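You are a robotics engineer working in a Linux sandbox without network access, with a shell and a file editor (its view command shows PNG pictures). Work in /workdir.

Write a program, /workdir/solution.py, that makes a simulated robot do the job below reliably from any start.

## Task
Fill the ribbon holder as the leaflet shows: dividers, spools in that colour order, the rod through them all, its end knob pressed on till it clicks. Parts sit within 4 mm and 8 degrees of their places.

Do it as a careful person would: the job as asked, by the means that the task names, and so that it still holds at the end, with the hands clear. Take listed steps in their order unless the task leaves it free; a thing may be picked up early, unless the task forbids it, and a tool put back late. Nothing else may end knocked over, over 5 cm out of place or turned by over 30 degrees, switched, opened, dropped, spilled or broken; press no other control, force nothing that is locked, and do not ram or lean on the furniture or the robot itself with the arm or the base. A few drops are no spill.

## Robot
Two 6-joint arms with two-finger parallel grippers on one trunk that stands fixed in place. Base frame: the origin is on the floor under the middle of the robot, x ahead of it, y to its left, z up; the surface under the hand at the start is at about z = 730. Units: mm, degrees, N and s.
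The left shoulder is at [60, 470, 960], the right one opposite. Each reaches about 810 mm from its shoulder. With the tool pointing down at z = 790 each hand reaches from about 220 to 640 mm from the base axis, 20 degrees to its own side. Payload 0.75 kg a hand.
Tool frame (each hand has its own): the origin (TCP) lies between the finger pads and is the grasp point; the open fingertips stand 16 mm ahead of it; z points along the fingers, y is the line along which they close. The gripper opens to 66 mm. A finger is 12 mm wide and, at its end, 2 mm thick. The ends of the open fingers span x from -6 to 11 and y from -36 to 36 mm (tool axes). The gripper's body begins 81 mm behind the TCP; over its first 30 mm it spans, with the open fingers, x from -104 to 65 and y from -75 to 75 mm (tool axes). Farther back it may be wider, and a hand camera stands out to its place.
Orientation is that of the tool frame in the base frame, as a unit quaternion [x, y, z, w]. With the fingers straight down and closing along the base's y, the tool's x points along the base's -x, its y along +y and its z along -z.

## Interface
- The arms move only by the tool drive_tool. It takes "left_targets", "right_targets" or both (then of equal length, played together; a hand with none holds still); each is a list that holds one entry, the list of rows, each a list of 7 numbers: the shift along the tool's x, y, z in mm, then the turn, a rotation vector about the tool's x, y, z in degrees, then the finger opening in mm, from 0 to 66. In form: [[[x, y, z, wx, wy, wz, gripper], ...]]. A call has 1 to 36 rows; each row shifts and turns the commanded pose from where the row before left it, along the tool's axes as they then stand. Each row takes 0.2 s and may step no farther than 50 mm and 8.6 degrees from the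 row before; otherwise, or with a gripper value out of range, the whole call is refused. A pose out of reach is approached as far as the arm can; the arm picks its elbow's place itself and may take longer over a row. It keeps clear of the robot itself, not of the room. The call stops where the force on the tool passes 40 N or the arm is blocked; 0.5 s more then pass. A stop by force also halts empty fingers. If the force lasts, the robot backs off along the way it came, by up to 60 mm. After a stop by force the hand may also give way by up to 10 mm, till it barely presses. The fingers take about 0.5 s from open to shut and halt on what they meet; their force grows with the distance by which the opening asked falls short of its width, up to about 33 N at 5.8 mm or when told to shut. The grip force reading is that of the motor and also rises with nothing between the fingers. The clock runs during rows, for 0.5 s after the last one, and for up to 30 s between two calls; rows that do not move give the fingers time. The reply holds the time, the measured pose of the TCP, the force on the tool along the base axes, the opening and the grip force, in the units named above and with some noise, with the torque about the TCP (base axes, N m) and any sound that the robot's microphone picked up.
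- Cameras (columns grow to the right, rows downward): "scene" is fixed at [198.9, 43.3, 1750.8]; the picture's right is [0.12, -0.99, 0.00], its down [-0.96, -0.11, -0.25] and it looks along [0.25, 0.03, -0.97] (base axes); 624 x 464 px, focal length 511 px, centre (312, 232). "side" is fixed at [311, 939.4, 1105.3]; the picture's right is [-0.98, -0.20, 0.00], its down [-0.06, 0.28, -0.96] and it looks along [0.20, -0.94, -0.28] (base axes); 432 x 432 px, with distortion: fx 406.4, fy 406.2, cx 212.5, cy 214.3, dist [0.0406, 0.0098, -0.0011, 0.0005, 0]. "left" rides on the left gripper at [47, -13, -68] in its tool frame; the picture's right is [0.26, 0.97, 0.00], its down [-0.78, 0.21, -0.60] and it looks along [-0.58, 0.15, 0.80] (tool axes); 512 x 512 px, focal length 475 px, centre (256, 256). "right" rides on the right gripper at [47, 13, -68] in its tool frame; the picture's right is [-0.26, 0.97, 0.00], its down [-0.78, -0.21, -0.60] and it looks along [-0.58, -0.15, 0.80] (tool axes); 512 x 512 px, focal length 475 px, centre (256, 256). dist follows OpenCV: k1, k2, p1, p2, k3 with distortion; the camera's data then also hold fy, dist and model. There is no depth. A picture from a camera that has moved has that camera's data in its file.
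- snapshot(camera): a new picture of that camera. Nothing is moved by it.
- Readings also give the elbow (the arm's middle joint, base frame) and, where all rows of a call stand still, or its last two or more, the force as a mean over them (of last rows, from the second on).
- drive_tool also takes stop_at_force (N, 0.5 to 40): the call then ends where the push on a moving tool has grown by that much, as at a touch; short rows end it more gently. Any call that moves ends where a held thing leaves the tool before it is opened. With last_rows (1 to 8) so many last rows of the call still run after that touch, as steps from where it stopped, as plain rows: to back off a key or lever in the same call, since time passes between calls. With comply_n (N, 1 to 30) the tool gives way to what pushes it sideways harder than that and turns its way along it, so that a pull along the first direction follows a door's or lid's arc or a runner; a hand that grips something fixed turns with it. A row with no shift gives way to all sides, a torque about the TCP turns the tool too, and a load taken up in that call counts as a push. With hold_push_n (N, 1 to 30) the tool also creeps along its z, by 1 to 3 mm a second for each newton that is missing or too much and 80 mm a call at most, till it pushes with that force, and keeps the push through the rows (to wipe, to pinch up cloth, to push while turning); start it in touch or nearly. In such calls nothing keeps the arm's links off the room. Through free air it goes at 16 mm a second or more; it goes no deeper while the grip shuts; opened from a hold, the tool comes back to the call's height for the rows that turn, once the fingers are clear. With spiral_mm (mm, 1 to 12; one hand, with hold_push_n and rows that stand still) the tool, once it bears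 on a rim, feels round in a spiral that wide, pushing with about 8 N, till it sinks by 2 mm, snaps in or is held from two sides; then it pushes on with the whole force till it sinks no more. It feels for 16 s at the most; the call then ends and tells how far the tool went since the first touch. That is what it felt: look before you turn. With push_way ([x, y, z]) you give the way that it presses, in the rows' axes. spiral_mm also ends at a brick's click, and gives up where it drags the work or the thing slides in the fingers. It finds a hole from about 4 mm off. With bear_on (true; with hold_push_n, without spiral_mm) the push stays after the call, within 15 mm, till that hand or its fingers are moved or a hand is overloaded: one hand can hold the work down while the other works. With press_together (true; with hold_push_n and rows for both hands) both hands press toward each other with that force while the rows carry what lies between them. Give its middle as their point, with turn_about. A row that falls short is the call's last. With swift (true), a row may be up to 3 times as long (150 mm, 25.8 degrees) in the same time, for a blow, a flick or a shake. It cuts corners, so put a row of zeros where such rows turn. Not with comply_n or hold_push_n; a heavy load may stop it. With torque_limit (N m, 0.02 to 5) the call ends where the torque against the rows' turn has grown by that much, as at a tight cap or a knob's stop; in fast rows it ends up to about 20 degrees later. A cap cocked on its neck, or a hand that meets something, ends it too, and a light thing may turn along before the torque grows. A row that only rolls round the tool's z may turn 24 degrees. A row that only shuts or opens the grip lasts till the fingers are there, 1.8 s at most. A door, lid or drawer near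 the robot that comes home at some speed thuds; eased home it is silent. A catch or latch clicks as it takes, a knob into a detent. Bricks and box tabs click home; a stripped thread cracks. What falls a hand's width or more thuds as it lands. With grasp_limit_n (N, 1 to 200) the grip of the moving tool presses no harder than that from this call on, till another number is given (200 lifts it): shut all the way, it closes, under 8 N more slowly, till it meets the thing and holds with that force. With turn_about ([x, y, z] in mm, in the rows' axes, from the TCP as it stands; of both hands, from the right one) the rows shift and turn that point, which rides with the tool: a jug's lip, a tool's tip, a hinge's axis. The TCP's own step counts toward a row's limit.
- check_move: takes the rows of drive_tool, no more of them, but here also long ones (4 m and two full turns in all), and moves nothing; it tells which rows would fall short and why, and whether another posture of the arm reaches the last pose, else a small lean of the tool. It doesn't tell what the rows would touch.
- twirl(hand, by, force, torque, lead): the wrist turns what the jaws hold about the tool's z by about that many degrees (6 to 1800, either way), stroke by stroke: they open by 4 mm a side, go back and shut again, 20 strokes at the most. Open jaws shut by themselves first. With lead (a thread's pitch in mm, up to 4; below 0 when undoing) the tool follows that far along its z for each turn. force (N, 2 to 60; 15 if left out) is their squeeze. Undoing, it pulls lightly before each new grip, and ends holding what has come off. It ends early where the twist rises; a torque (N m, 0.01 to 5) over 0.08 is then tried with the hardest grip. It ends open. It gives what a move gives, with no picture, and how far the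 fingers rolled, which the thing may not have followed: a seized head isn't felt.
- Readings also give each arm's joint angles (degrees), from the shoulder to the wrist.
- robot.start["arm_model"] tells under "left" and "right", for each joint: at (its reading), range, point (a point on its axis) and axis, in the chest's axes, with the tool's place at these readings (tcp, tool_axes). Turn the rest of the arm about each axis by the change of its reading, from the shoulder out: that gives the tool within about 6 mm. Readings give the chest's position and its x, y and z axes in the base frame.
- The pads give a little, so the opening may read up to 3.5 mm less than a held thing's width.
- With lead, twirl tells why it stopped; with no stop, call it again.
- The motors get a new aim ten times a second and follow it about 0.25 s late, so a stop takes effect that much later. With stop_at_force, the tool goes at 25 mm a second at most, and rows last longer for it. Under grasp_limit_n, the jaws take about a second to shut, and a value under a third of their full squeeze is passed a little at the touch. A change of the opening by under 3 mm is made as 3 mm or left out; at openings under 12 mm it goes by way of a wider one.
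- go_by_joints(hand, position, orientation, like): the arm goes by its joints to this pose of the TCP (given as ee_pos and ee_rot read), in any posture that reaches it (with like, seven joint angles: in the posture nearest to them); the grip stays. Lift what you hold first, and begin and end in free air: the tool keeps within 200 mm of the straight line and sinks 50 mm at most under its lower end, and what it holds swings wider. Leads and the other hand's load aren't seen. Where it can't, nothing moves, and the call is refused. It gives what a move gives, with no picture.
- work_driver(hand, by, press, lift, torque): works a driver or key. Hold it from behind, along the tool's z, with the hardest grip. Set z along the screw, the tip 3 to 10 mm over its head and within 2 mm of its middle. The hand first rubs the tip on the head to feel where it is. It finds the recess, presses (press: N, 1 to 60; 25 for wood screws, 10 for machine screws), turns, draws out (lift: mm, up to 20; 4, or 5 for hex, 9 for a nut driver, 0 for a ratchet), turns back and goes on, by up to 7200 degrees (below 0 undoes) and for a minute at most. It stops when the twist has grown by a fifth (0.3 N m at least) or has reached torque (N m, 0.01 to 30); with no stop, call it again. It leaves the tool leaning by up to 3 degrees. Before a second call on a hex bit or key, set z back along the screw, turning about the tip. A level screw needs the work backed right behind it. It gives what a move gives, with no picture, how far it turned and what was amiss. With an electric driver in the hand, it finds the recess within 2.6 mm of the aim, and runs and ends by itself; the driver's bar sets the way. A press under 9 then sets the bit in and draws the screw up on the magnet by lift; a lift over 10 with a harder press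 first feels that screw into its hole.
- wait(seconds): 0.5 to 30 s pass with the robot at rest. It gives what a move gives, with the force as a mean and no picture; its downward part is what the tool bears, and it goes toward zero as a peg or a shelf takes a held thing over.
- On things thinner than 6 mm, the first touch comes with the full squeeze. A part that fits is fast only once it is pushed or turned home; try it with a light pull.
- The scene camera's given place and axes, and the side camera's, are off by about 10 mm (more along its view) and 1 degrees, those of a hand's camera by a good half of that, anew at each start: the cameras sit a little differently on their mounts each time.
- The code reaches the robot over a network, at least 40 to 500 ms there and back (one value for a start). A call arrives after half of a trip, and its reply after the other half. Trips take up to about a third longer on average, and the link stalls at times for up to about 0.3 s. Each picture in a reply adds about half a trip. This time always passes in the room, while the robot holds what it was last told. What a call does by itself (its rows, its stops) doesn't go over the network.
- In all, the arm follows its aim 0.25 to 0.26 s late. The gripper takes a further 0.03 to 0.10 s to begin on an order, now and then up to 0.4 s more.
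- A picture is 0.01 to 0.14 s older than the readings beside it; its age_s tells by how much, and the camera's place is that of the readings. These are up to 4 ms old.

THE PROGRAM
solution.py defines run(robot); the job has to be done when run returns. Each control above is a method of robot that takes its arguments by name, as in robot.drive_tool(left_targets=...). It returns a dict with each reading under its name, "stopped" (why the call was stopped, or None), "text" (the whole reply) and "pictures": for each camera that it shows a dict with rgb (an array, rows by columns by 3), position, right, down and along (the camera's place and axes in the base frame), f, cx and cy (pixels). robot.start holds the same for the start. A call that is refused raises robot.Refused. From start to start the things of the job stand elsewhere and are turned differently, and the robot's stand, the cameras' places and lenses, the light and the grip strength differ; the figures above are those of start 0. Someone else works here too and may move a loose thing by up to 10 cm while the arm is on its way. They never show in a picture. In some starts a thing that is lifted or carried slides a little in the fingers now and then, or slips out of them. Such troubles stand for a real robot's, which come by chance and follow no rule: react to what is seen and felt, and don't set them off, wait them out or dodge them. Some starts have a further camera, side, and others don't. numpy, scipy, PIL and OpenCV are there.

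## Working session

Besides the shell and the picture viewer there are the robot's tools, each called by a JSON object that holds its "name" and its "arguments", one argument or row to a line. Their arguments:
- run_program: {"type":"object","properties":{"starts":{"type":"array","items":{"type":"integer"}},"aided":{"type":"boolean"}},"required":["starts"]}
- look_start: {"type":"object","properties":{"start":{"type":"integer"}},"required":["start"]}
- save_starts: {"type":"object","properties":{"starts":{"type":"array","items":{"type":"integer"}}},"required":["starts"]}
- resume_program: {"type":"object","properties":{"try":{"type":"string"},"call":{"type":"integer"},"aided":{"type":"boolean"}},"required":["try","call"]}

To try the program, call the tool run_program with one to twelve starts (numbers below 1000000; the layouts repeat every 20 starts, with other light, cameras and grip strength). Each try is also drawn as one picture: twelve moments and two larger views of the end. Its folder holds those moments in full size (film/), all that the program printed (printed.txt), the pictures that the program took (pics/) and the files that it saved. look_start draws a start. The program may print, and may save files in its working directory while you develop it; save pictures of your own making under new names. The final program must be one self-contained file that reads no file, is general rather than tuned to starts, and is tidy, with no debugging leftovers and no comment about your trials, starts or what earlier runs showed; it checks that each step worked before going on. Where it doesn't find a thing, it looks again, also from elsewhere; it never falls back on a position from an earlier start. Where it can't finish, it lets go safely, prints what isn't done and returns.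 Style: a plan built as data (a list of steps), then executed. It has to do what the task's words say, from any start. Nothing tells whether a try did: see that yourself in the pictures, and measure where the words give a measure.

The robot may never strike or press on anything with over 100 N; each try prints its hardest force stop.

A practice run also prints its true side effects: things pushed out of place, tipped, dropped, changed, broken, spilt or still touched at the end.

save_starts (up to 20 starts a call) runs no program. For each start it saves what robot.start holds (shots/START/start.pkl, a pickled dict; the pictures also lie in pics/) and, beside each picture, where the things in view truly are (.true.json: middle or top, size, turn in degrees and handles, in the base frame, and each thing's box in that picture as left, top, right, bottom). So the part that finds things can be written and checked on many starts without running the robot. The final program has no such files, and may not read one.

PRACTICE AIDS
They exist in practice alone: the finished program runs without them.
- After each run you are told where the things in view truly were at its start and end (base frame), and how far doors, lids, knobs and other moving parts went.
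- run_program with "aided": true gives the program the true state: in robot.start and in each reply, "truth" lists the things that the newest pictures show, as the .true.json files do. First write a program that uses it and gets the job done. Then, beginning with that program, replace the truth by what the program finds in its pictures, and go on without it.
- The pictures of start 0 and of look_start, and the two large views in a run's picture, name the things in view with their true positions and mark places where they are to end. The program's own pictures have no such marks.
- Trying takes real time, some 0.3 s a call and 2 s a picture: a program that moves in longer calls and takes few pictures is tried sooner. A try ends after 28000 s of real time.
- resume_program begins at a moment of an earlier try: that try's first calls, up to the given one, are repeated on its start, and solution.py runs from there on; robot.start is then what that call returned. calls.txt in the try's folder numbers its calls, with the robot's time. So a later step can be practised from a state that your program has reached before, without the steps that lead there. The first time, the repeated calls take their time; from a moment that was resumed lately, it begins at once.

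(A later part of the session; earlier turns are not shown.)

```bash
cd /workdir; cat src/4_bench.py
```

```text
# ------------------------------------------------------------------ the bench

BOARD_HEIGHT, BOARD_THICKNESS = 739, 9
WOOD = np.array([210, 175, 125.0])
# Hue, its leeway, and the ranges of saturation and brightness, once the board is balanced to WOOD.
COLOURS = {
    "red": (355, 11, 0.45, 1, 0.25, 1), "orange": (19, 6, 0.6, 1, 0.52, 1), "yellow": (46, 6, 0.58, 1, 0.45, 1),
    "green": (92, 20, 0.3, 1, 0.2, 1), "purple": (272, 25, 0.22, 1, 0.18, 1), "teal": (187, 18, 0.22, 1, 0.2, 1),
    "brown": (22, 10, 0.3, 0.75, 0.1, 0.45), "black": (0, 180, 0, 0.25, 0, 0.33),
}
# The poses in which each kind of part can rest on the board's origin, the usual one first.
RESTS = {
    DIVIDER: [np.eye(4), shift(0, 20, 2) @ turn(x=90)],
    SPOOL: [shift(z=SPOOL_RADIUS), shift(z=SPOOL_HALF) @ turn(x=90)],
    ROD: [shift(0, 73, 11) @ turn(x=2.8)],
    KNOB: [np.eye(4), shift(-9, 0, KNOB_RADIUS) @ turn(y=90), shift(z=KNOB_HEIGHT) @ turn(y=180)],
}
LEVEL_DOUBT, LEANING_DOUBT = np.r_[1.5, 1.5, 0, 0, 0, 2], np.r_[1.5, 1.5, 1.5, 2, 2, 2]


class Part(Thing):
    """A loose thing. Its pose is None while its place is not known."""

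    def __init__(self, name, shape, colour, doubt=LEVEL_DOUBT):
        super().__init__(name, shape, None, doubt)
        self.colour, self.last_pose = colour, None
        self.mark = np.array([0, 9.0, 0]) if shape is ROD else shape.middle  # the middle of what is coloured

    def lose(self):
        self.pose, self.last_pose, self.rides_on = None, self.pose, None


def find_mat(picture):
    """The pose, in the base frame, of the dark mat that frames the holder."""
    step, margin = 4, 35
    spots = np.stack(np.meshgrid(np.arange(0, 900, step), np.arange(-700, 700, step), BOARD_HEIGHT,
                                 indexing="ij"), -1)[:, :, 0]
    top = cv2.remap(cv2.GaussianBlur(np.log(picture.light[..., 0] + 400), (0, 0), 1),
                    np.float32(picture.project(spots)), None, cv2.INTER_LINEAR, borderMode=cv2.BORDER_REPLICATE)
    patch = spots[:2 * margin + 1, :2 * margin + 1] - spots[margin, margin]
    found = []
    for angle in range(-90, 90, 4):
        x, y, _ = np.moveaxis(abs(carry(turn(z=-angle), patch)), -1, 0)
        dark = (x < MAT_X) & (y < MAT_Y) & ((x > 40) | (y > HOLDER_END + 4))
        likeness = cv2.matchTemplate(top, np.float32(~dark), cv2.TM_CCOEFF_NORMED)
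        row, column = np.unravel_index(likeness.argmax(), likeness.shape)
        found.append((likeness[row, column], shift(*spots[row + margin, column + margin]) @ turn(z=angle)))
    return max(found, key=lambda entry: entry[0])[1]


def off_board(points):
    """How far points lie outside the board's outline."""
    return np.maximum(abs(points[..., 0] - np.mean(BOARD_X)) - np.ptp(BOARD_X) / 2, abs(points[..., 1]) - BOARD_Y[1])


def blobs(picture, colour, height, beyond=0):
    """Patches of a colour on the board or so far beyond it, the largest first, each as points at this height."""
    pixels = np.stack(np.meshgrid(*map(np.arange, picture.size)), -1)
    spots = picture.on_level(pixels, height)
    outside, clear = off_board(spots), picture.covered == 0
    board = picture.rgb[(outside < 0) & clear]
    if len(board) < 2000:
        return []
    wood = np.median(board[board[:, 0] >= np.percentile(board[:, 0], 30)], axis=0)
    hue, saturation, value = cv2.split(cv2.cvtColor(np.float32(picture.rgb * WOOD / wood / 255), cv2.COLOR_RGB2HSV))
    centre, leeway, pale, rich, dark, bright = COLOURS[colour]
    mask = (abs((hue - centre + 180) % 360 - 180) <= leeway) & (saturation >= pale) & (saturation <= rich)
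    mask &= (value >= dark) & (np.minimum(value, 1) <= bright) & clear & (outside < beyond)
    count, labels = cv2.connectedComponents(cv2.dilate(np.uint8(mask), np.ones((3, 3), np.uint8)))
    area = (norm(spots - picture.camera[:3, 3], axis=-1) / picture.focal[0]) ** 2 * mask
    sizes = np.bincount(labels.ravel(), area.ravel(), count)
    return [spots[(labels == k) & mask] for k in np.argsort(-sizes) if sizes[k] > 40]


def identify(part, picture, point, screens):
    """How a part lies near a point: the best of fits that start from its rests and from tilted poses."""
    patches = [patch.mean(0) for patch in blobs(picture, part.colour, point[2], 150)]
    pixel = picture.project(next((patch for patch in patches if norm(patch - point) < 40), point))
    floor = -BOARD_THICKNESS * (off_board(point) > 0)
    step = 15 if part.shape is ROD else 30
    rests = RESTS[part.shape]
    tilts = {ROD: (0,), KNOB: (), SPOOL: (35, 65), DIVIDER: (30, 60)}[part.shape]
    level = [(rest, floor, (4, 4, 0, 0, 0, step / 2)) for rest in rests]
    raised = [(turn(x=tilt) @ rest, 10, (5, 5, 7, 12, 12, step / 2))
              for tilt, rest in [*((0, rest) for rest in rests), *((tilt, rests[0]) for tilt in tilts)]]
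    guesses = [Thing(part.name, part.shape, part.last_pose, 3 * LEANING_DOUBT)] if part.last_pose is not None else []
    for (rest, height, doubt), angle in itertools.product(level + raised, range(0, 360, step)):
        pose = turn(z=angle) @ rest
        mark = carry(pose, part.mark)
        place = picture.on_level(pixel, mark[2] + height)
        guesses.append(Thing(part.name, part.shape, shift(*place - mark) @ pose, doubt, shift(*place)))
    camera = picture.camera

    def refit(guess):
        return Fit(picture, camera, [guess], screens=screens).things[0]

    def merit(thing):
        return thing.seen * (thing.support - 0.5) * (0.85 if thing.doubt[2] else 1)

    best = sorted(map(refit, guesses), key=merit)[-8:]
    return max((refit(thing.copy(doubt=LEANING_DOUBT if thing.doubt[2] else LEVEL_DOUBT)) for thing in best), key=merit)


class Bench:
    """Both arms, and what is known about the things on the board."""

    def __init__(self, robot):
        self.robot = robot
        self.left, self.right = self.arms = Arm(robot, "left"), Arm(robot, "right")
        self.board = Thing("board", BOARD, np.eye(4))
        self.holder = Thing("holder", HOLDER, shift(z=MAT_TOP), (1, 1, 0, 0, 0, 0.7))
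        self.dividers = [Part(f"divider {k + 1}", DIVIDER, "brown", (1, 0.7, 0, 0, 0, 1)) for k in range(4)]
        self.spools = {colour: Part(f"{colour} spool", SPOOL, colour)
                       for colour in ("red", "orange", "yellow", "green", "purple")}
        self.rod = Part("rod", ROD, "black", (0.7, 2, 0.3, 0.2, 0, 0.5))
        self.knob = Part("knob", KNOB, "teal")
        self.parts = [*self.dividers, *self.spools.values(), self.rod, self.knob]
        self.overhead = None
        self.slants = itertools.cycle((0, 50, -50))

    def loose(self):
        """The parts that are neither in the holder nor in a hand."""
        return [part for part in self.parts if not part.rides_on and all(arm.held is not part for arm in self.arms)]

    def lying(self):
        """The things whose place is known and that no hand holds."""
        held = [arm.held for arm in self.arms]
        return [self.board, self.holder] + [part for part in self.parts if part.pose is not None and part not in held]

    def park(self, arm):
        """Take a hand to its own side, out of the other's way and out of the scene camera's view."""
        rest = arm.base @ shift(270, 500 if arm is self.left else -500, BOARD_HEIGHT + 240) @ DOWN
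        if norm(rest[:3, 3] - arm.tool[:3, 3]) > 50:
            arm.travel(rest, ease=False)
            arm.settle()

    def make_way(self, arm):
        self.park(self.right if arm is self.left else self.left)

    # With the scene camera.

    def scene_picture(self):
        for arm in self.arms:
            self.park(arm)
        picture = Picture(self.robot.snapshot(camera="scene")["pictures"]["scene"])
        if self.overhead is not None:
            picture.camera = self.overhead
        return picture

    def find_board(self):
        picture = self.scene_picture()
        mat = find_mat(picture)
        things = [self.board, self.holder.copy(doubt=(4, 4, 0, 0, 0, 4))]
        fit = max((Fit(picture, inv(mat @ turn(z=angle)) @ picture.given, things,
                       np.diag([5, 5, 15, 1, 1, 2.5]), np.zeros(3)) for angle in (0, 180)), key=lambda f: f.matches)
        if fit.support < 0.6:
            raise Trouble("the work board was not found")
        picture.camera = self.overhead = fit.camera
        self.holder.pose = fit.things[1].pose
        pixels = picture.project([(0, 0, 0), (0, 300, 0), (0, -300, 0)])
        picture.camera = picture.given
        middle, left, right = picture.on_level(pixels, BOARD_HEIGHT)
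        for arm in self.arms:
            arm.base = inv(shift(*middle) @ turn(z=np.degrees(np.arctan2(*(left - right)[:2] * [-1, 1]))))
        picture.camera = self.overhead
        for divider, y in zip(self.dividers, RACK_SLOTS):
            divider.pose = shift(RACK_X, y)
        self.rod.pose = shift(STAND_X, STAND_Y + 75, STAND_HEIGHT)
        for part, height in [*((spool, 40) for spool in self.spools.values()), (self.knob, 14)]:
            for patch in blobs(picture, part.colour, height)[:1]:
                part.pose = shift(*patch.mean(0)[:2]) @ RESTS[part.shape][0]
        fit = Fit(picture, self.overhead, [thing.copy(doubt=thing.doubt * [3, 3, 0, 0, 0, 1]) for thing in self.lying()])
        for thing, fitted in zip(self.lying(), fit.things):
            thing.pose = fitted.pose

    def find_holder(self, picture):
        """Follow the holder, and what is in it, if it has been moved."""
        things = [self.holder] + [part for part in self.lying() if part.rides_on]
        screens = [thing for thing in self.lying() if thing not in things]

        def fit_from(x, y, doubt):
            guesses = [thing.copy(shift(x, y) @ thing.pose, doubt if thing is self.holder else np.zeros(6))
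                       for thing in things]
            return Fit(picture, self.overhead, guesses, screens=screens)

        fit = fit_from(0, 0, (3, 3, 0, 0, 0, 2))
        if fit.things[0].support < 0.75:
            fit = max([fit] + [fit_from(x, y, (18, 18, 0, 0, 0, 12)) for x, y in
                               itertools.product(range(-90, 91, 45), repeat=2)], key=lambda f: f.things[0].support)
        say('find_holder', P(fit.things[0].pose), fit.things[0].support)  #dev
        if fit.things[0].support < 0.55:
            raise Trouble("the holder was not found")
        if norm(twist(fit.things[0].pose, self.holder.pose)) > 3:
            for thing, fitted in zip(things, fit.things):
                thing.pose = fitted.pose

    def survey(self):
        """Look from above whether the holder and the loose parts are where they were, and search for the rest."""
        picture = self.scene_picture()
        self.find_holder(picture)
        for part in self.loose():
            if part.pose is not None:
                mark = carry(part.pose, part.mark)
                if not any(norm(patch - mark, axis=1).min() < 20 for patch in blobs(picture, part.colour, mark[2], 150)):
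                    part.lose()
        for part in self.loose():
            if part.pose is None:
                self.locate(part, picture)

    def cover_parts(self, picture):
        for part in self.lying()[2:]:
            picture.cover(carry(part.pose, part.shape.corners))

    def locate(self, part, scene):
        """Look with a hand camera at each patch of a part's colour, till the part is made out."""
        self.cover_parts(scene)
        patches = blobs(scene, part.colour, 15)[:2] + blobs(scene, part.colour, 15, 150)[:3]
        points = [patch.mean(0) for patch in patches]
        if part.last_pose is not None:
            points.append(np.r_[carry(part.last_pose, part.mark)[:2], 15])
        for k, point in enumerate(points):
            if any(norm(point - earlier) < 25 for earlier in points[:k]):
                continue
            arm = min(self.arms, key=lambda arm: norm(point - arm.shoulder) + 300 * bool(arm.held))
            for _ in range(2):
                view = self.vantage(arm, point, 230 if part.shape is ROD else 160, next(self.slants))
                if view is None:
                    continue
                self.make_way(arm)
                arm.travel(view)
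                picture = self.look(arm)
                self.cover_parts(picture)
                found = identify(part, picture, point, self.lying())
                say('LOCATE', part.name, point, P(found.pose), found.seen, '%.2f' % found.support, found.doubt[2])  #dev
                if found.seen > 25 and found.support > 0.7:
                    part.pose, part.doubt = found.pose, found.doubt
                    return

    # With the hand cameras.

    def vantage(self, arm, point, distance, slant=0):
        """A pose within reach from which the hand camera looks at a point, or None."""
        bearing = np.degrees(np.arctan2(*(point - arm.shoulder)[1::-1]))
        for extra, lean in itertools.product((0, 40, 80, 130), (0, 10, 20)):
            pose = turn(z=bearing * 0.6 + slant) @ turn(y=-lean) @ DOWN
            camera = pose @ arm.mount
            pose = shift(*(point - camera[:3, 3] - (distance + extra) * camera[:3, 2])) @ pose
            if pose[2, 3] > HOLDER_TOP + 25 and arm.comfort(pose) > USABLE_ELBOW:
                return pose
        return None

    def look(self, arm, focus=None, doubt=None):
        """Take a picture with a hand camera and bring the arm and all things in view up to date."""
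        picture = arm.picture()
        picture.cover_fingers(arm.mount, arm.gap)
        if arm.held:
            self.look_at_held(arm, picture)
            picture.cover(carry(arm.hold, arm.held.shape.corners))
        things = self.lying()
        guesses = [thing.copy(doubt=doubt if thing is focus else None) for thing in things]
        fit = arm.fit(picture, guesses)
        holder = fit.things[1]
        if fit.support < 0.6 or holder.seen > 30 and holder.support < 0.7:
            guesses[1].doubt = 4 * guesses[1].doubt
            wider = arm.fit(picture, guesses, 2.5 if fit.support < 0.6 else 1)
            fit = wider if wider.support > fit.support + 0.03 else fit
        trusted = fit.support > 0.55 and fit.matches > 25
        if trusted:
            arm.learn(fit)
        self.adopt(things, fit, trusted)
        picture.camera = arm.tool @ arm.mount
        return picture

    def adopt(self, things, fit, trusted):
        """Take over the fitted poses of the things that were seen well."""
        holder = self.holder.pose
        for thing, fitted in zip(things, fit.things):
            thing.seen, thing.support = fitted.seen, fitted.support * trusted
            if thing.seen > 15 and thing.support > 0.5:
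                thing.pose = fitted.pose
            elif thing.rides_on:
                thing.pose = self.holder.pose @ inv(holder) @ thing.pose

    def look_at_held(self, arm, picture):
        """Find the held part between the fingertips, where it can rock and slide a little or, in a slip, a lot."""
        part = arm.held
        steady, slipped = (
            Fit(picture, arm.mount, [Thing(part.name, part.shape, arm.grasped, play, shift(z=13))]).things[0]
            for play in ((0.6, 0.3, 0.6, 2, 1.5, 0.7), (4, 0.4, 4, 3, 8, 1.5)))
        if slipped.support > max(steady.support + 0.12, 0.6) and slipped.seen > 0.6 * steady.seen:
            steady, arm.grasped = slipped, slipped.pose
        part.seen, part.support = steady.seen, steady.support
        if steady.support > 0.6:
            arm.hold = steady.pose

    def confirm(self, arm, thing, doubt=None):
        """Look, and make sure that this thing is where it is thought to be."""
        self.look(arm, thing, doubt)
        if thing.seen < 15 or thing.support < 0.5:
            if thing is not self.holder:
                thing.lose()
            raise Trouble(f"the {thing.name} is not where it was expected")
```

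```bash
cd /workdir; cat src/5_job.py; cat dev/j5.py; cat dev/hooks.py; cat dev/b.sh
```

```text
# ------------------------------------------------------------------ handling

LEANS = (10, 15, 20, 25, 30, 35)
EASY_ELBOW, USABLE_ELBOW = 50, 37


def grips(part, tipped=False):
    """Poses of the tool in a part's frame, the best first. A part that is to be tipped over needs a slant."""
    if part.shape is KNOB:
        pinch, leans, beyond = shift(z=10.5), (-35,) if tipped else LEANS, 6.5
    elif part.shape is ROD:
        pinch, leans, beyond = shift(y=10) @ turn(z=-90), (25, 30, 35), 8
    else:
        pinch, leans, beyond = shift(-13, 0, 21) if part.shape is DIVIDER else shift(z=SPOOL_RADIUS - 9), LEANS, 0
    return [pinch @ turn(y=-lean) @ DOWN @ shift(z=beyond - FINGER_END) for lean in leans]


def likenesses(part):
    """Turns of a standing part that leave it looking the same."""
    return [turn(z=angle) for angle in range(0, 360, {KNOB: 20, ROD: 360}.get(part.shape, 180))]


def stance(part):
    """The pose of a part that stands on the board's origin."""
    return shift(z=SPOOL_RADIUS if part.shape is SPOOL else 0)


def spiral(radius, count):
    """Aims that spread evenly from the middle of a disc outwards."""
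    return ((r * np.cos(a), r * np.sin(a)) for r, a in zip(np.linspace(0, radius, count), np.arange(count) * 2.4 + 1.57))


class Handler(Bench):
    """Takes parts from where they lie to where they are needed."""

    def free(self, points, margins, but):
        """Whether these points keep clear of the board and of what lies on it."""
        return (points[:, 2] > margins - 1).all() and not any(
            thing.shape.meets(carry(inv(thing.pose), points), margins) for thing in self.lying() if thing is not but)

    def carrier(self, part, start, end, elbow):
        """A hand that can take a part from one pose to another, the part's likeness to use, and the grip."""
        hand = hand_points(part.width + 26)
        margins = 2 + 0.07 * (FINGER_END - hand[:, 2])
        for grip in grips(part, end[2, 2] < 0.5):
            options = []
            for arm in self.arms:
                there = arm.comfort(end @ grip)
                for likeness in likenesses(part) if there > elbow else ():
                    tool = start @ likeness @ grip
                    ease = min(there, arm.comfort(tool)) if self.free(carry(tool, hand), margins, part) else 0
                    if ease > elbow:
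                        options.append((min(ease, 70) - 0.2 * norm(twist(end @ grip, tool)[3:]), arm, likeness, grip))
            if options:
                return max(options, key=lambda option: option[0])[1:]
        return None

    def spots(self, part):
        """Free places where a part can stand, those that lie best for both hands first."""
        middle = carry(self.left.base, (300, 0, 0))[1]
        room = np.array(list(itertools.product(range(-33, 34, 6), range(-39, 40, 6), (3, 12))), float)
        for x, y in sorted(itertools.product((-178, -110, -40), range(-300, 301, 15)), key=lambda p: abs(p[1] - middle) + p[0]):
            if self.free(room + (x, y, 0), np.full(len(room), 3), part):
                yield shift(x, y) @ stance(part)

    def route(self, part, goal):
        """The first leg of a part's way to its goal, and the spot where that leg ends if it falls short."""
        for elbow in (EASY_ELBOW, USABLE_ELBOW):
            leg = self.carrier(part, part.pose, goal, elbow)
            if leg:
                return leg, None
        for elbow in (EASY_ELBOW, USABLE_ELBOW):
            for spot in itertools.islice(self.spots(part), 12):
                leg = self.carrier(part, spot, goal, USABLE_ELBOW) and self.carrier(part, part.pose, spot, elbow)
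                if leg:
                    return leg, spot
        raise Trouble(f"the {part.name} cannot be brought to its place")

    def fetch(self, part, goal):
        """Get a part into a hand that reaches its goal, handing it over by way of the board if need be."""
        for _ in range(3):
            (arm, likeness, grip), spot = self.route(part, goal)
            say('route', part.name, arm.side, 'lean %.0f' % np.degrees(np.arccos(-grip[2, 2])), None if spot is None else spot[:3, 3])  #dev
            part.pose = part.pose @ likeness
            self.pick(arm, part, grip)
            if spot is None:
                return arm
            self.set_down(arm, spot)
        raise Trouble(f"the {part.name} did not get within reach")

    def pick(self, arm, part, grip):
        self.park(self.right if arm is self.left else self.left)
        self.grasp(arm, part, grip, shift(z=40))
        part.rides_on = None
        arm.move((shift(z=20) @ arm.tool, 7), (shift(z=60) @ arm.tool, FAST), ease=False)

    def grasp(self, arm, part, grip, approach):
        arm.opening = part.width + 30
        arm.travel(approach @ part.pose @ grip)
        self.confirm(arm, part, 2 * part.doubt)
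        for _ in range(3):
            arm.move((part.pose @ grip, 12))
            self.confirm(arm, part)
            miss = twist(inv(part.pose @ grip) @ arm.tool, np.eye(4))
            say('  miss', miss)  #dev
            if abs(miss[:3]).max() < 2:
                break
        tool = arm.tool  #dev
        arm.grip(0)
        say('  gap', arm.gap, arm.reply[arm.side + '_grip_force'], twist(inv(tool) @ arm.tool, np.eye(4)))  #dev
        if not part.fills(arm.gap):
            raise Trouble(f"the {part.name} was not gripped")
        slide = twist(inv(arm.tool) @ part.pose @ grip, np.eye(4)) * [1, 0, 1, 0, 1, 0]
        arm.held = part
        arm.hold = arm.grasped = nudge(np.eye(4), slide) @ inv(grip)

    def confirm(self, arm, part, doubt=None):
        self.look(arm, part, doubt)
        if part.seen < 15 or part.support < 0.5:
            raise Trouble(f"the {part.name} is not where it was expected")

    def lower(self, arm, place, depth):
        """Let the held part down on a place, in short steps that cannot press hard; returns the height left."""
        height = (inv(place) @ arm.tool @ arm.hold)[2, 3]
        while height > -depth + 1:
            target = max(height - 4.5, -depth) if height < 8 else 2
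            arm.move((place @ shift(z=target) @ inv(arm.hold), 4), free=False)
            before, height = height, (inv(place) @ arm.tool @ arm.hold)[2, 3]
            say('  lower %.1f' % target, P(inv(place) @ arm.tool @ arm.hold), arm.force)  #dev
            if before - height < 0.5 * (before - target):
                break
        return height

    def release(self, arm, opening):
        part = arm.held
        part.pose = arm.tool @ arm.hold
        arm.held = None
        arm.grip(opening)
        away = unit((0, 0, 1) - arm.tool[:3, 2])
        arm.move((shift(*22 * away) @ arm.tool, 7), (shift(*40 * away) @ arm.tool, FAST), ease=False)
        arm.opening = part.width + 40
        arm.drive([arm.command])

    def set_down(self, arm, spot):
        part = arm.held
        arm.travel(shift(z=10) @ spot @ inv(arm.hold))
        self.look(arm)
        self.lower(arm, spot, 6)
        self.release(arm, part.width + 30)
        part.pose = shift(*part.pose[:2, 3], spot[2, 3]) @ turn(z=heading(part.pose))
        before = part.pose  #dev
        self.confirm(arm, part, 2 * part.doubt)
        say('  stands', twist(part.pose, before))  #dev


# ------------------------------------------------------------------ the job

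class Job(Handler):

    def get_ready(self):
        for arm in self.arms:
            arm.calibrate(Picture(self.robot.start["pictures"][arm.side]))
            arm.settle()
        self.find_board()
        for arm, point in ((self.left, (-30, 0, 0)), (self.right, (-50, -200, 0))):
            self.park(self.right if arm is self.left else self.left)
            arm.travel(self.vantage(arm, np.array(point, float), 280))
            self.look(arm)

    def offset(self, arm, seat):
        """How the held part lies from a seat in the holder."""
        return twist(inv(self.holder.pose @ seat) @ arm.tool @ arm.hold, np.eye(4))

    def check_seated(self, arm, part, seat):
        part.rides_on = self.holder.name
        part.pose = self.holder.pose @ seat
        arm.move((self.vantage(arm, part.pose[:3, 3] + (0, 0, 10), 150), FAST))
        self.confirm(arm, part, (0.7, 0.4, 2, 0.5, 2, 0.5) if part.shape is DIVIDER else (2, 2, 2, 0.5, 0, 2))
        off = twist(inv(self.holder.pose @ seat) @ part.pose, np.eye(4))
        say('SEATED', part.name, off, 'holder', P(self.holder.pose))  #dev
        if norm(off[:3]) > 3.5 or norm(off[3:]) > 7:
            raise Trouble(f"the {part.name} does not sit in its place")

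    def slot_divider(self, divider, y):
        seat, mouth = shift(0, y, HOLDER_FLOOR), shift(0, y, HOLDER_SIDE)
        arm = self.fetch(divider, self.holder.pose @ seat)

        def over(x, y, z):
            return self.holder.pose @ mouth @ shift(x, y, z) @ inv(arm.hold)

        arm.travel(over(0, 0, 9))
        trim = np.zeros(2)
        for aim in ((0, 0), (0, 0), (-1, 0), (1, 0), (-0.5, 0.6), (-0.5, -0.6), (-1.8, 0), (1.8, 0)):
            self.look(arm)
            say('  over', self.offset(arm, mouth), 'hold', twist(arm.hold, arm.grasped))  #dev
            arm.move((over(*aim - trim, 4), 6), (over(*aim - trim, -3.5), 3), free=False)
            landed = self.offset(arm, mouth)
            say('  PECK', aim, landed, arm.force)  #dev
            if landed[2] < -1 and self.lower(arm, self.holder.pose @ mouth @ shift(*landed[:2], -6), 1) < 1.5:
                break
            trim += 0.4 * (landed[:2] - aim)
            arm.move((shift(z=7 - self.offset(arm, mouth)[2]) @ arm.tool, 5))
        else:
            raise Trouble(f"the {divider.name} did not enter its grooves")
        self.lower(arm, self.holder.pose @ seat @ shift(*self.offset(arm, seat)[:2]), 1)
        self.release(arm, 16)
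        self.check_seated(arm, divider, seat)

    def lay_spool(self, spool, y):
        seat = shift(0, y, HOLDER_FLOOR + SPOOL_RADIUS)
        arm = self.fetch(spool, self.holder.pose @ seat)
        arm.travel(self.holder.pose @ seat @ shift(z=54) @ inv(arm.hold))
        for height in (36, 8):
            self.look(arm)
            say('  over', self.offset(arm, seat), 'hold', twist(arm.hold, arm.grasped))  #dev
            arm.move(*[(self.holder.pose @ seat @ shift(z=z) @ inv(arm.hold), 5) for z in (height + 12, height)], free=False)
            if self.offset(arm, seat)[2] > height + 4:
                raise Trouble(f"the {spool.name} did not enter its bay")
        self.look(arm)
        tips = carry(seat @ inv(arm.hold), [finger_corner(0, 1, 0, near, 0) for near in (0, 1)])
        rim = HOLDER_TOP if abs(y) == max(BAYS) else HOLDER_FLOOR + DIVIDER_HEIGHT
        self.lower(arm, self.holder.pose @ seat @ shift(z=max(rim + 1 - tips[:, 2].min(), 0)), 0)
        self.release(arm, spool.width + 5)
        self.check_seated(arm, spool, seat)

    def thread_rod(self):
        rod, seat = self.rod, shift(0, HOLDER_END, HOLE_HEIGHT)
        arm = self.fetch(rod, self.holder.pose @ seat)

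        def drawn_out(out, aim=(0, 0)):
            """The tool's pose with the rod so far from home, and its tip off the axis by the aim."""
            inside = ROD_TIP - out
            if inside < 30:
                return self.holder.pose @ seat @ shift(aim[0], out, aim[1]) @ inv(arm.hold)
            sway = turn(x=-np.degrees(aim[1] / inside), z=np.degrees(aim[0] / inside))
            return self.holder.pose @ seat @ sway @ shift(y=out) @ inv(arm.hold)

        def tip():  #dev
            return carry(inv(self.holder.pose @ seat) @ arm.tool @ arm.hold, [(0, -ROD_TIP, 0)])[0]  #dev

        arm.travel(shift(z=15) @ drawn_out(ROD_TIP + 20))
        self.look(arm)
        arm.move((drawn_out(ROD_TIP + 8), 6))
        self.look(arm)
        aims = spiral(4, 24)
        aim, out = next(aims), self.offset(arm, seat)[1]
        while out > 1.5:
            before, target = out, max(out - 9, -1)
            arm.move((drawn_out(target, aim), 4), free=False)
            self.look(arm)
            out = self.offset(arm, seat)[1]
            say('  FEED %.1f' % target, np.array(aim), self.offset(arm, seat), 'tip', tip(), arm.force, 'holder', P(self.holder.pose)[[0, 1, 5]], 'hold', twist(arm.hold, arm.grasped))  #dev
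            if before - out < 0.5 * (before - target) and out > 1.5:
                aim = next(aims, None)
                if aim is None:
                    raise Trouble("the rod does not go through")
                arm.move((drawn_out(out + 4, aim), 4), free=False)
                out = self.offset(arm, seat)[1]
        self.release(arm, rod.width + 14)
        rod.rides_on, rod.pose = self.holder.name, self.holder.pose @ seat
        self.confirm(arm, rod, (0.5, 3, 0.5, 0.3, 0, 0.3))
        say('SEATED rod', P(inv(self.holder.pose @ seat) @ rod.pose))  #dev

    def knob_seat(self):
        """The knob's place in the holder, spun about the rod so that the right hand reaches it best."""
        seats = [shift(0, -HOLDER_END, HOLE_HEIGHT) @ turn(x=90) @ turn(z=90 + spin) for spin in (0, 10, 20, 30)]
        grip = grips(self.knob, True)[0]
        return max(seats, key=lambda seat: min(self.right.comfort(self.holder.pose @ seat @ grip), 70))

    def fit_knob(self):
        left, right, seat = self.left, self.right, self.knob_seat()
        head = shift(0, HOLDER_END, HOLE_HEIGHT)

        def drawn_out(out, aim=(0, 0)):
            return self.holder.pose @ shift(aim[0], -out, aim[1]) @ seat @ inv(right.hold)

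        def span():
            return (left.tool - right.tool)[:3, 3] @ self.holder.pose[:3, 1]

        self.fetch(self.knob, self.holder.pose @ seat)
        right.travel(shift(z=25) @ drawn_out(50))
        self.look(right)
        right.move((drawn_out(30), 8))
        self.grasp(left, self.rod, grips(self.rod)[0], shift(0, 20, 25))
        checkpoint(self, 'both')  #dev
        for aim in spiral(3, 12):
            left.move((self.holder.pose @ head @ shift(y=-1) @ inv(left.hold), 3), free=False)
            for out in (23, 18):
                self.look(right)
                right.move((drawn_out(out, aim), 3), free=False)
            self.look(right)
            out = self.offset(right, seat)[2] - span()
            say('  before', self.offset(right, seat), 'rod', self.offset(left, head))  #dev
            right.move((drawn_out(2, aim), 2), free=False)
            left.take(right.reply)
            say('  KNOB', np.array(aim), 'out %.1f' % (out + span()), self.offset(right, seat), 'rod', self.offset(left, head), right.force)  #dev
            if out + span() < 9:
                break
        else:
            raise Trouble("the knob does not go onto the rod")
        checkpoint(self, 'touch')  #dev
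        clicked = self.press()
        for arm in self.arms:
            self.release(arm, arm.held.width + 14)
        self.knob.rides_on = self.rod.rides_on = self.holder.name
        self.look(right, self.knob, (1, 1, 2, 1, 1, 0))
        say('SEATED knob', clicked, P(inv(self.holder.pose @ seat) @ self.knob.pose), self.knob.support, 'holder', P(self.holder.pose))  #dev
        if not clicked:
            raise Trouble("the knob did not click")

    def press(self):
        """Press the hands toward each other along the rod, ever harder, and tell whether it clicked."""
        axis = self.holder.pose[:3, 1]
        anchors = aims = [arm.tool for arm in self.arms]
        for force in range(9, 37, 3):
            clicked = any(sound in self.push(aims, force * axis) for sound in ("snap", "click"))
            drifts = [twist(arm.tool, anchor) for arm, anchor in zip(self.arms, anchors)]
            say('  PRESS', force, clicked, *drifts, 'closed %.1f' % ((drifts[1] - drifts[0])[:3] @ axis), self.left.force, self.right.force)  #dev
            if clicked:
                break
            aims = [nudge(aim, -0.8 * (drift - np.r_[axis * (drift[:3] @ axis), 0, 0, 0]))
                    for aim, drift in zip(aims, drifts)]
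        self.push([shift(*axis * (drift[:3] @ axis)) @ anchor for anchor, drift in zip(anchors, drifts)], axis)
        say('  eased', *[twist(arm.tool, anchor) for arm, anchor in zip(self.arms, anchors)])  #dev
        return clicked

    def push(self, poses, force):
        """Let the right hand press with this force and the left against it; returns what was heard."""
        rows = {}
        for arm, pose, way in zip(self.arms, poses, (-1, 1)):
            commands = np.linspace(arm.command, arm.pressing(pose, way * force), 5)[1:]
            rows[arm.side + "_targets"] = [arm.rows(commands)]
        reply = self.robot.drive_tool(**rows)
        for arm in self.arms:
            arm.take(reply)
            if reply["stopped"]:
                arm.settle()
        return str(reply.get("heard", ""))

def run(robot):
    robot = Rec(robot)
    job = Job(robot)
    job.get_ready()
    for divider, y in zip(job.dividers, GROOVES): job.slot_divider(divider, y)
    checkpoint(job, 'dividers')
    for spool, y in zip(job.spools.values(), BAYS): job.lay_spool(spool, y)
    checkpoint(job, 'spools'); DEV['keep'] = 1
    job.thread_rod()
    checkpoint(job, 'rod')
    job.fit_knob()
    job.scene_picture()

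# ---------------- dev hooks
import pickle, time, os
np.set_printoptions(suppress=True, linewidth=200, precision=1)
DEV = dict(n=0, calls=0, log=[], truth=None, t=0)
def say(*a):
    with open('dev.txt', 'a') as f: print('[c%d t%.0f]' % (DEV['calls'], DEV['t']), *a, file=f)
class Rec:
    def __init__(s, robot): s.r = robot; s.start = DEV['start'] = robot.start; s.Refused = robot.Refused
    def __getattr__(s, name):
        if name.startswith('__') or name == 'r': raise AttributeError(name)
        f = getattr(s.r, name)
        def call(**kw):
            r = f(**kw); DEV['calls'] += 1; DEV['t'] = r.get('clock', DEV['t'])
            if name == 'snapshot': DEV['shot'] = r['pictures'][kw['camera']]
            if r.get('truth'): DEV['truth'] = r['truth']
            extra = [l for l in r['text'].split('\n') if not l.startswith(('left', 'right', 'chest', 'clock'))]
            if name != 'snapshot' and (extra or r['stopped']): say('  TEXT', r['stopped'], extra)
            return r
        return call
    def __getstate__(s): return {}
def overlay(fits, label):
    p = fits[-1].picture; keep = p.camera
    im = (255 * (p.rgb[:, :, ::-1] / 255) ** .75).astype(np.uint8).copy()
    for fit in fits:
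        p.camera = fit.camera
        if len(fit.points) >= 8:
            px = p.project(fit.points); off, w = p.find_edges(px, fit.normals, 3)
            for q, a, o in zip(px, w, off):
                cv2.circle(im, tuple((q * 16).astype(int)), 14, (255, 0, 0) if a < .2 else (0, 255, 0) if abs(o) < 1 else (0, 0, 255), -1, cv2.LINE_AA, 4)
    p.camera = keep
    if im.shape[0] == im.shape[1]: im = im[::-1, ::-1].copy()
    cv2.putText(im, label, (3, 18), 0, .65, (0, 255, 255), 2)
    cv2.imwrite('v%03d.jpg' % DEV['calls'], im, [1, 88])
_fit_init = Fit.__init__
FITS = []
def _fit(self, *a, **k): _fit_init(self, *a, **k); FITS.append(self)
Fit.__init__ = _fit
_look = Bench.look
def look(self, arm, *a, **k):
    FITS.clear(); T0 = arm.tool; h0 = arm.hold; e0 = arm.errors.copy()
    try: return _look(self, arm, *a, **k)
    finally:
        if FITS:
            f = FITS[-1]; f = ([x for x in FITS if x.things[1:] and x.things[1].seen == self.holder.seen and x.things[1].support == self.holder.support] or [f])[-1]; held = [x for x in FITS[:-1] if len(x.things) == 1]; held = [x for x in held if x.things[0].pose is arm.hold] or held[:1]
            say('  look', arm.side[0], 'n%d sup%.2f' % (len(f.points), f.support), 'dtool', twist(arm.tool, T0),
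                ' '.join('%s:%d/%.2f' % (t.name.replace('divider ', 'd').replace(' spool', ''), t.seen, t.support) for t in f.things if t.seen > 10),
                ('HELD %d/%.2f %s' % (held[0].things[0].seen, held[0].things[0].support, twist(arm.hold, h0))) if held and arm.held else '')
            overlay(held + [f], '%d %s' % (DEV['calls'], arm.side))
            if DEV.get('keep'): pickle.dump(dict(shot=DEV['shot'], side=arm.side, mount=arm.mount, gap=arm.gap, fits=[dict(camera=x.camera, things=[(t.name, t.pose, t.seen, t.support) for t in x.things]) for x in held + [f]]), open('k%03d.pkl' % DEV['calls'], 'wb'))
Bench.look = look
def P(pose): return twist(pose, np.eye(4))
def things_of(b): return [b.holder] + b.parts
def checkpoint(bench, name):
    say('CHECKPOINT', name)
    th = things_of(bench)
    arms = [{k: (th.index(v) if k == 'held' and v is not None else v) for k, v in a.__dict__.items() if k not in ('robot', 'chain')} for a in bench.arms]
    plain = lambda d: {k: v for k, v in d.items() if isinstance(v, (np.ndarray, int, float, str, tuple, bool, type(None))) and not (isinstance(v, tuple) and v and isinstance(v[0], Arm))}
    pickle.dump(dict(start=DEV['start'], arms=arms, things=[plain(t.__dict__) for t in th], bench=plain(bench.__dict__), calls=DEV['calls']), open('cp_%s.pkl' % name, 'wb'))
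def restore(robot, path):
    d = pickle.load(open(path, 'rb')); robot.start = DEV['start'] = d['start']; DEV['calls'] = d['calls']
    bench = Job(robot); th = things_of(bench)
    for a, x in zip(bench.arms, d['arms']):
        a.__dict__.update(x); a.held = None if x['held'] is None else th[x['held']]
    for t, x in zip(th, d['things']): t.__dict__.update({k: v for k, v in x.items() if k not in ('doubt',)})
    bench.__dict__.update(d['bench']); bench.holder.pose[2, 3] = MAT_TOP
    return bench

def resume(robot, paths):
    """Pick the checkpoint whose joints match the present readings."""
    now = robot.start
    for path in paths:
        d = pickle.load(open('/workdir/runs/' + path, 'rb'))
        if all(abs(np.array(a['reply'][a['side'] + '_ee_pos']) - now[a['side'] + '_ee_pos']).max() < 3 for a in d['arms']):
            job = restore(robot, '/workdir/runs/' + path); DEV['t'] = now['clock']; say('RESUMED', path)
            for arm in job.arms: arm.take(now)
            return job
    raise SystemExit('no checkpoint')

_drive = Arm.drive
def drive(self, commands, **o):
    r = _drive(self, commands, **o)
    with open('joints.txt', 'a') as f: print(DEV['calls'], int(self.side == 'left'), *np.r_[self.command, self.joints, self.force, self.reply[self.side + '_torque'], self.chain.forward(self.joints)[1].ravel()].round(4), file=f)
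    return r
Arm.drive = drive
#!/bin/bash
# b.sh experiment.py : dev build
cd /workdir; cat src/[1-9]_*.py dev/hooks.py "$@" > solution.py; python3 -m py_compile solution.py; date
```

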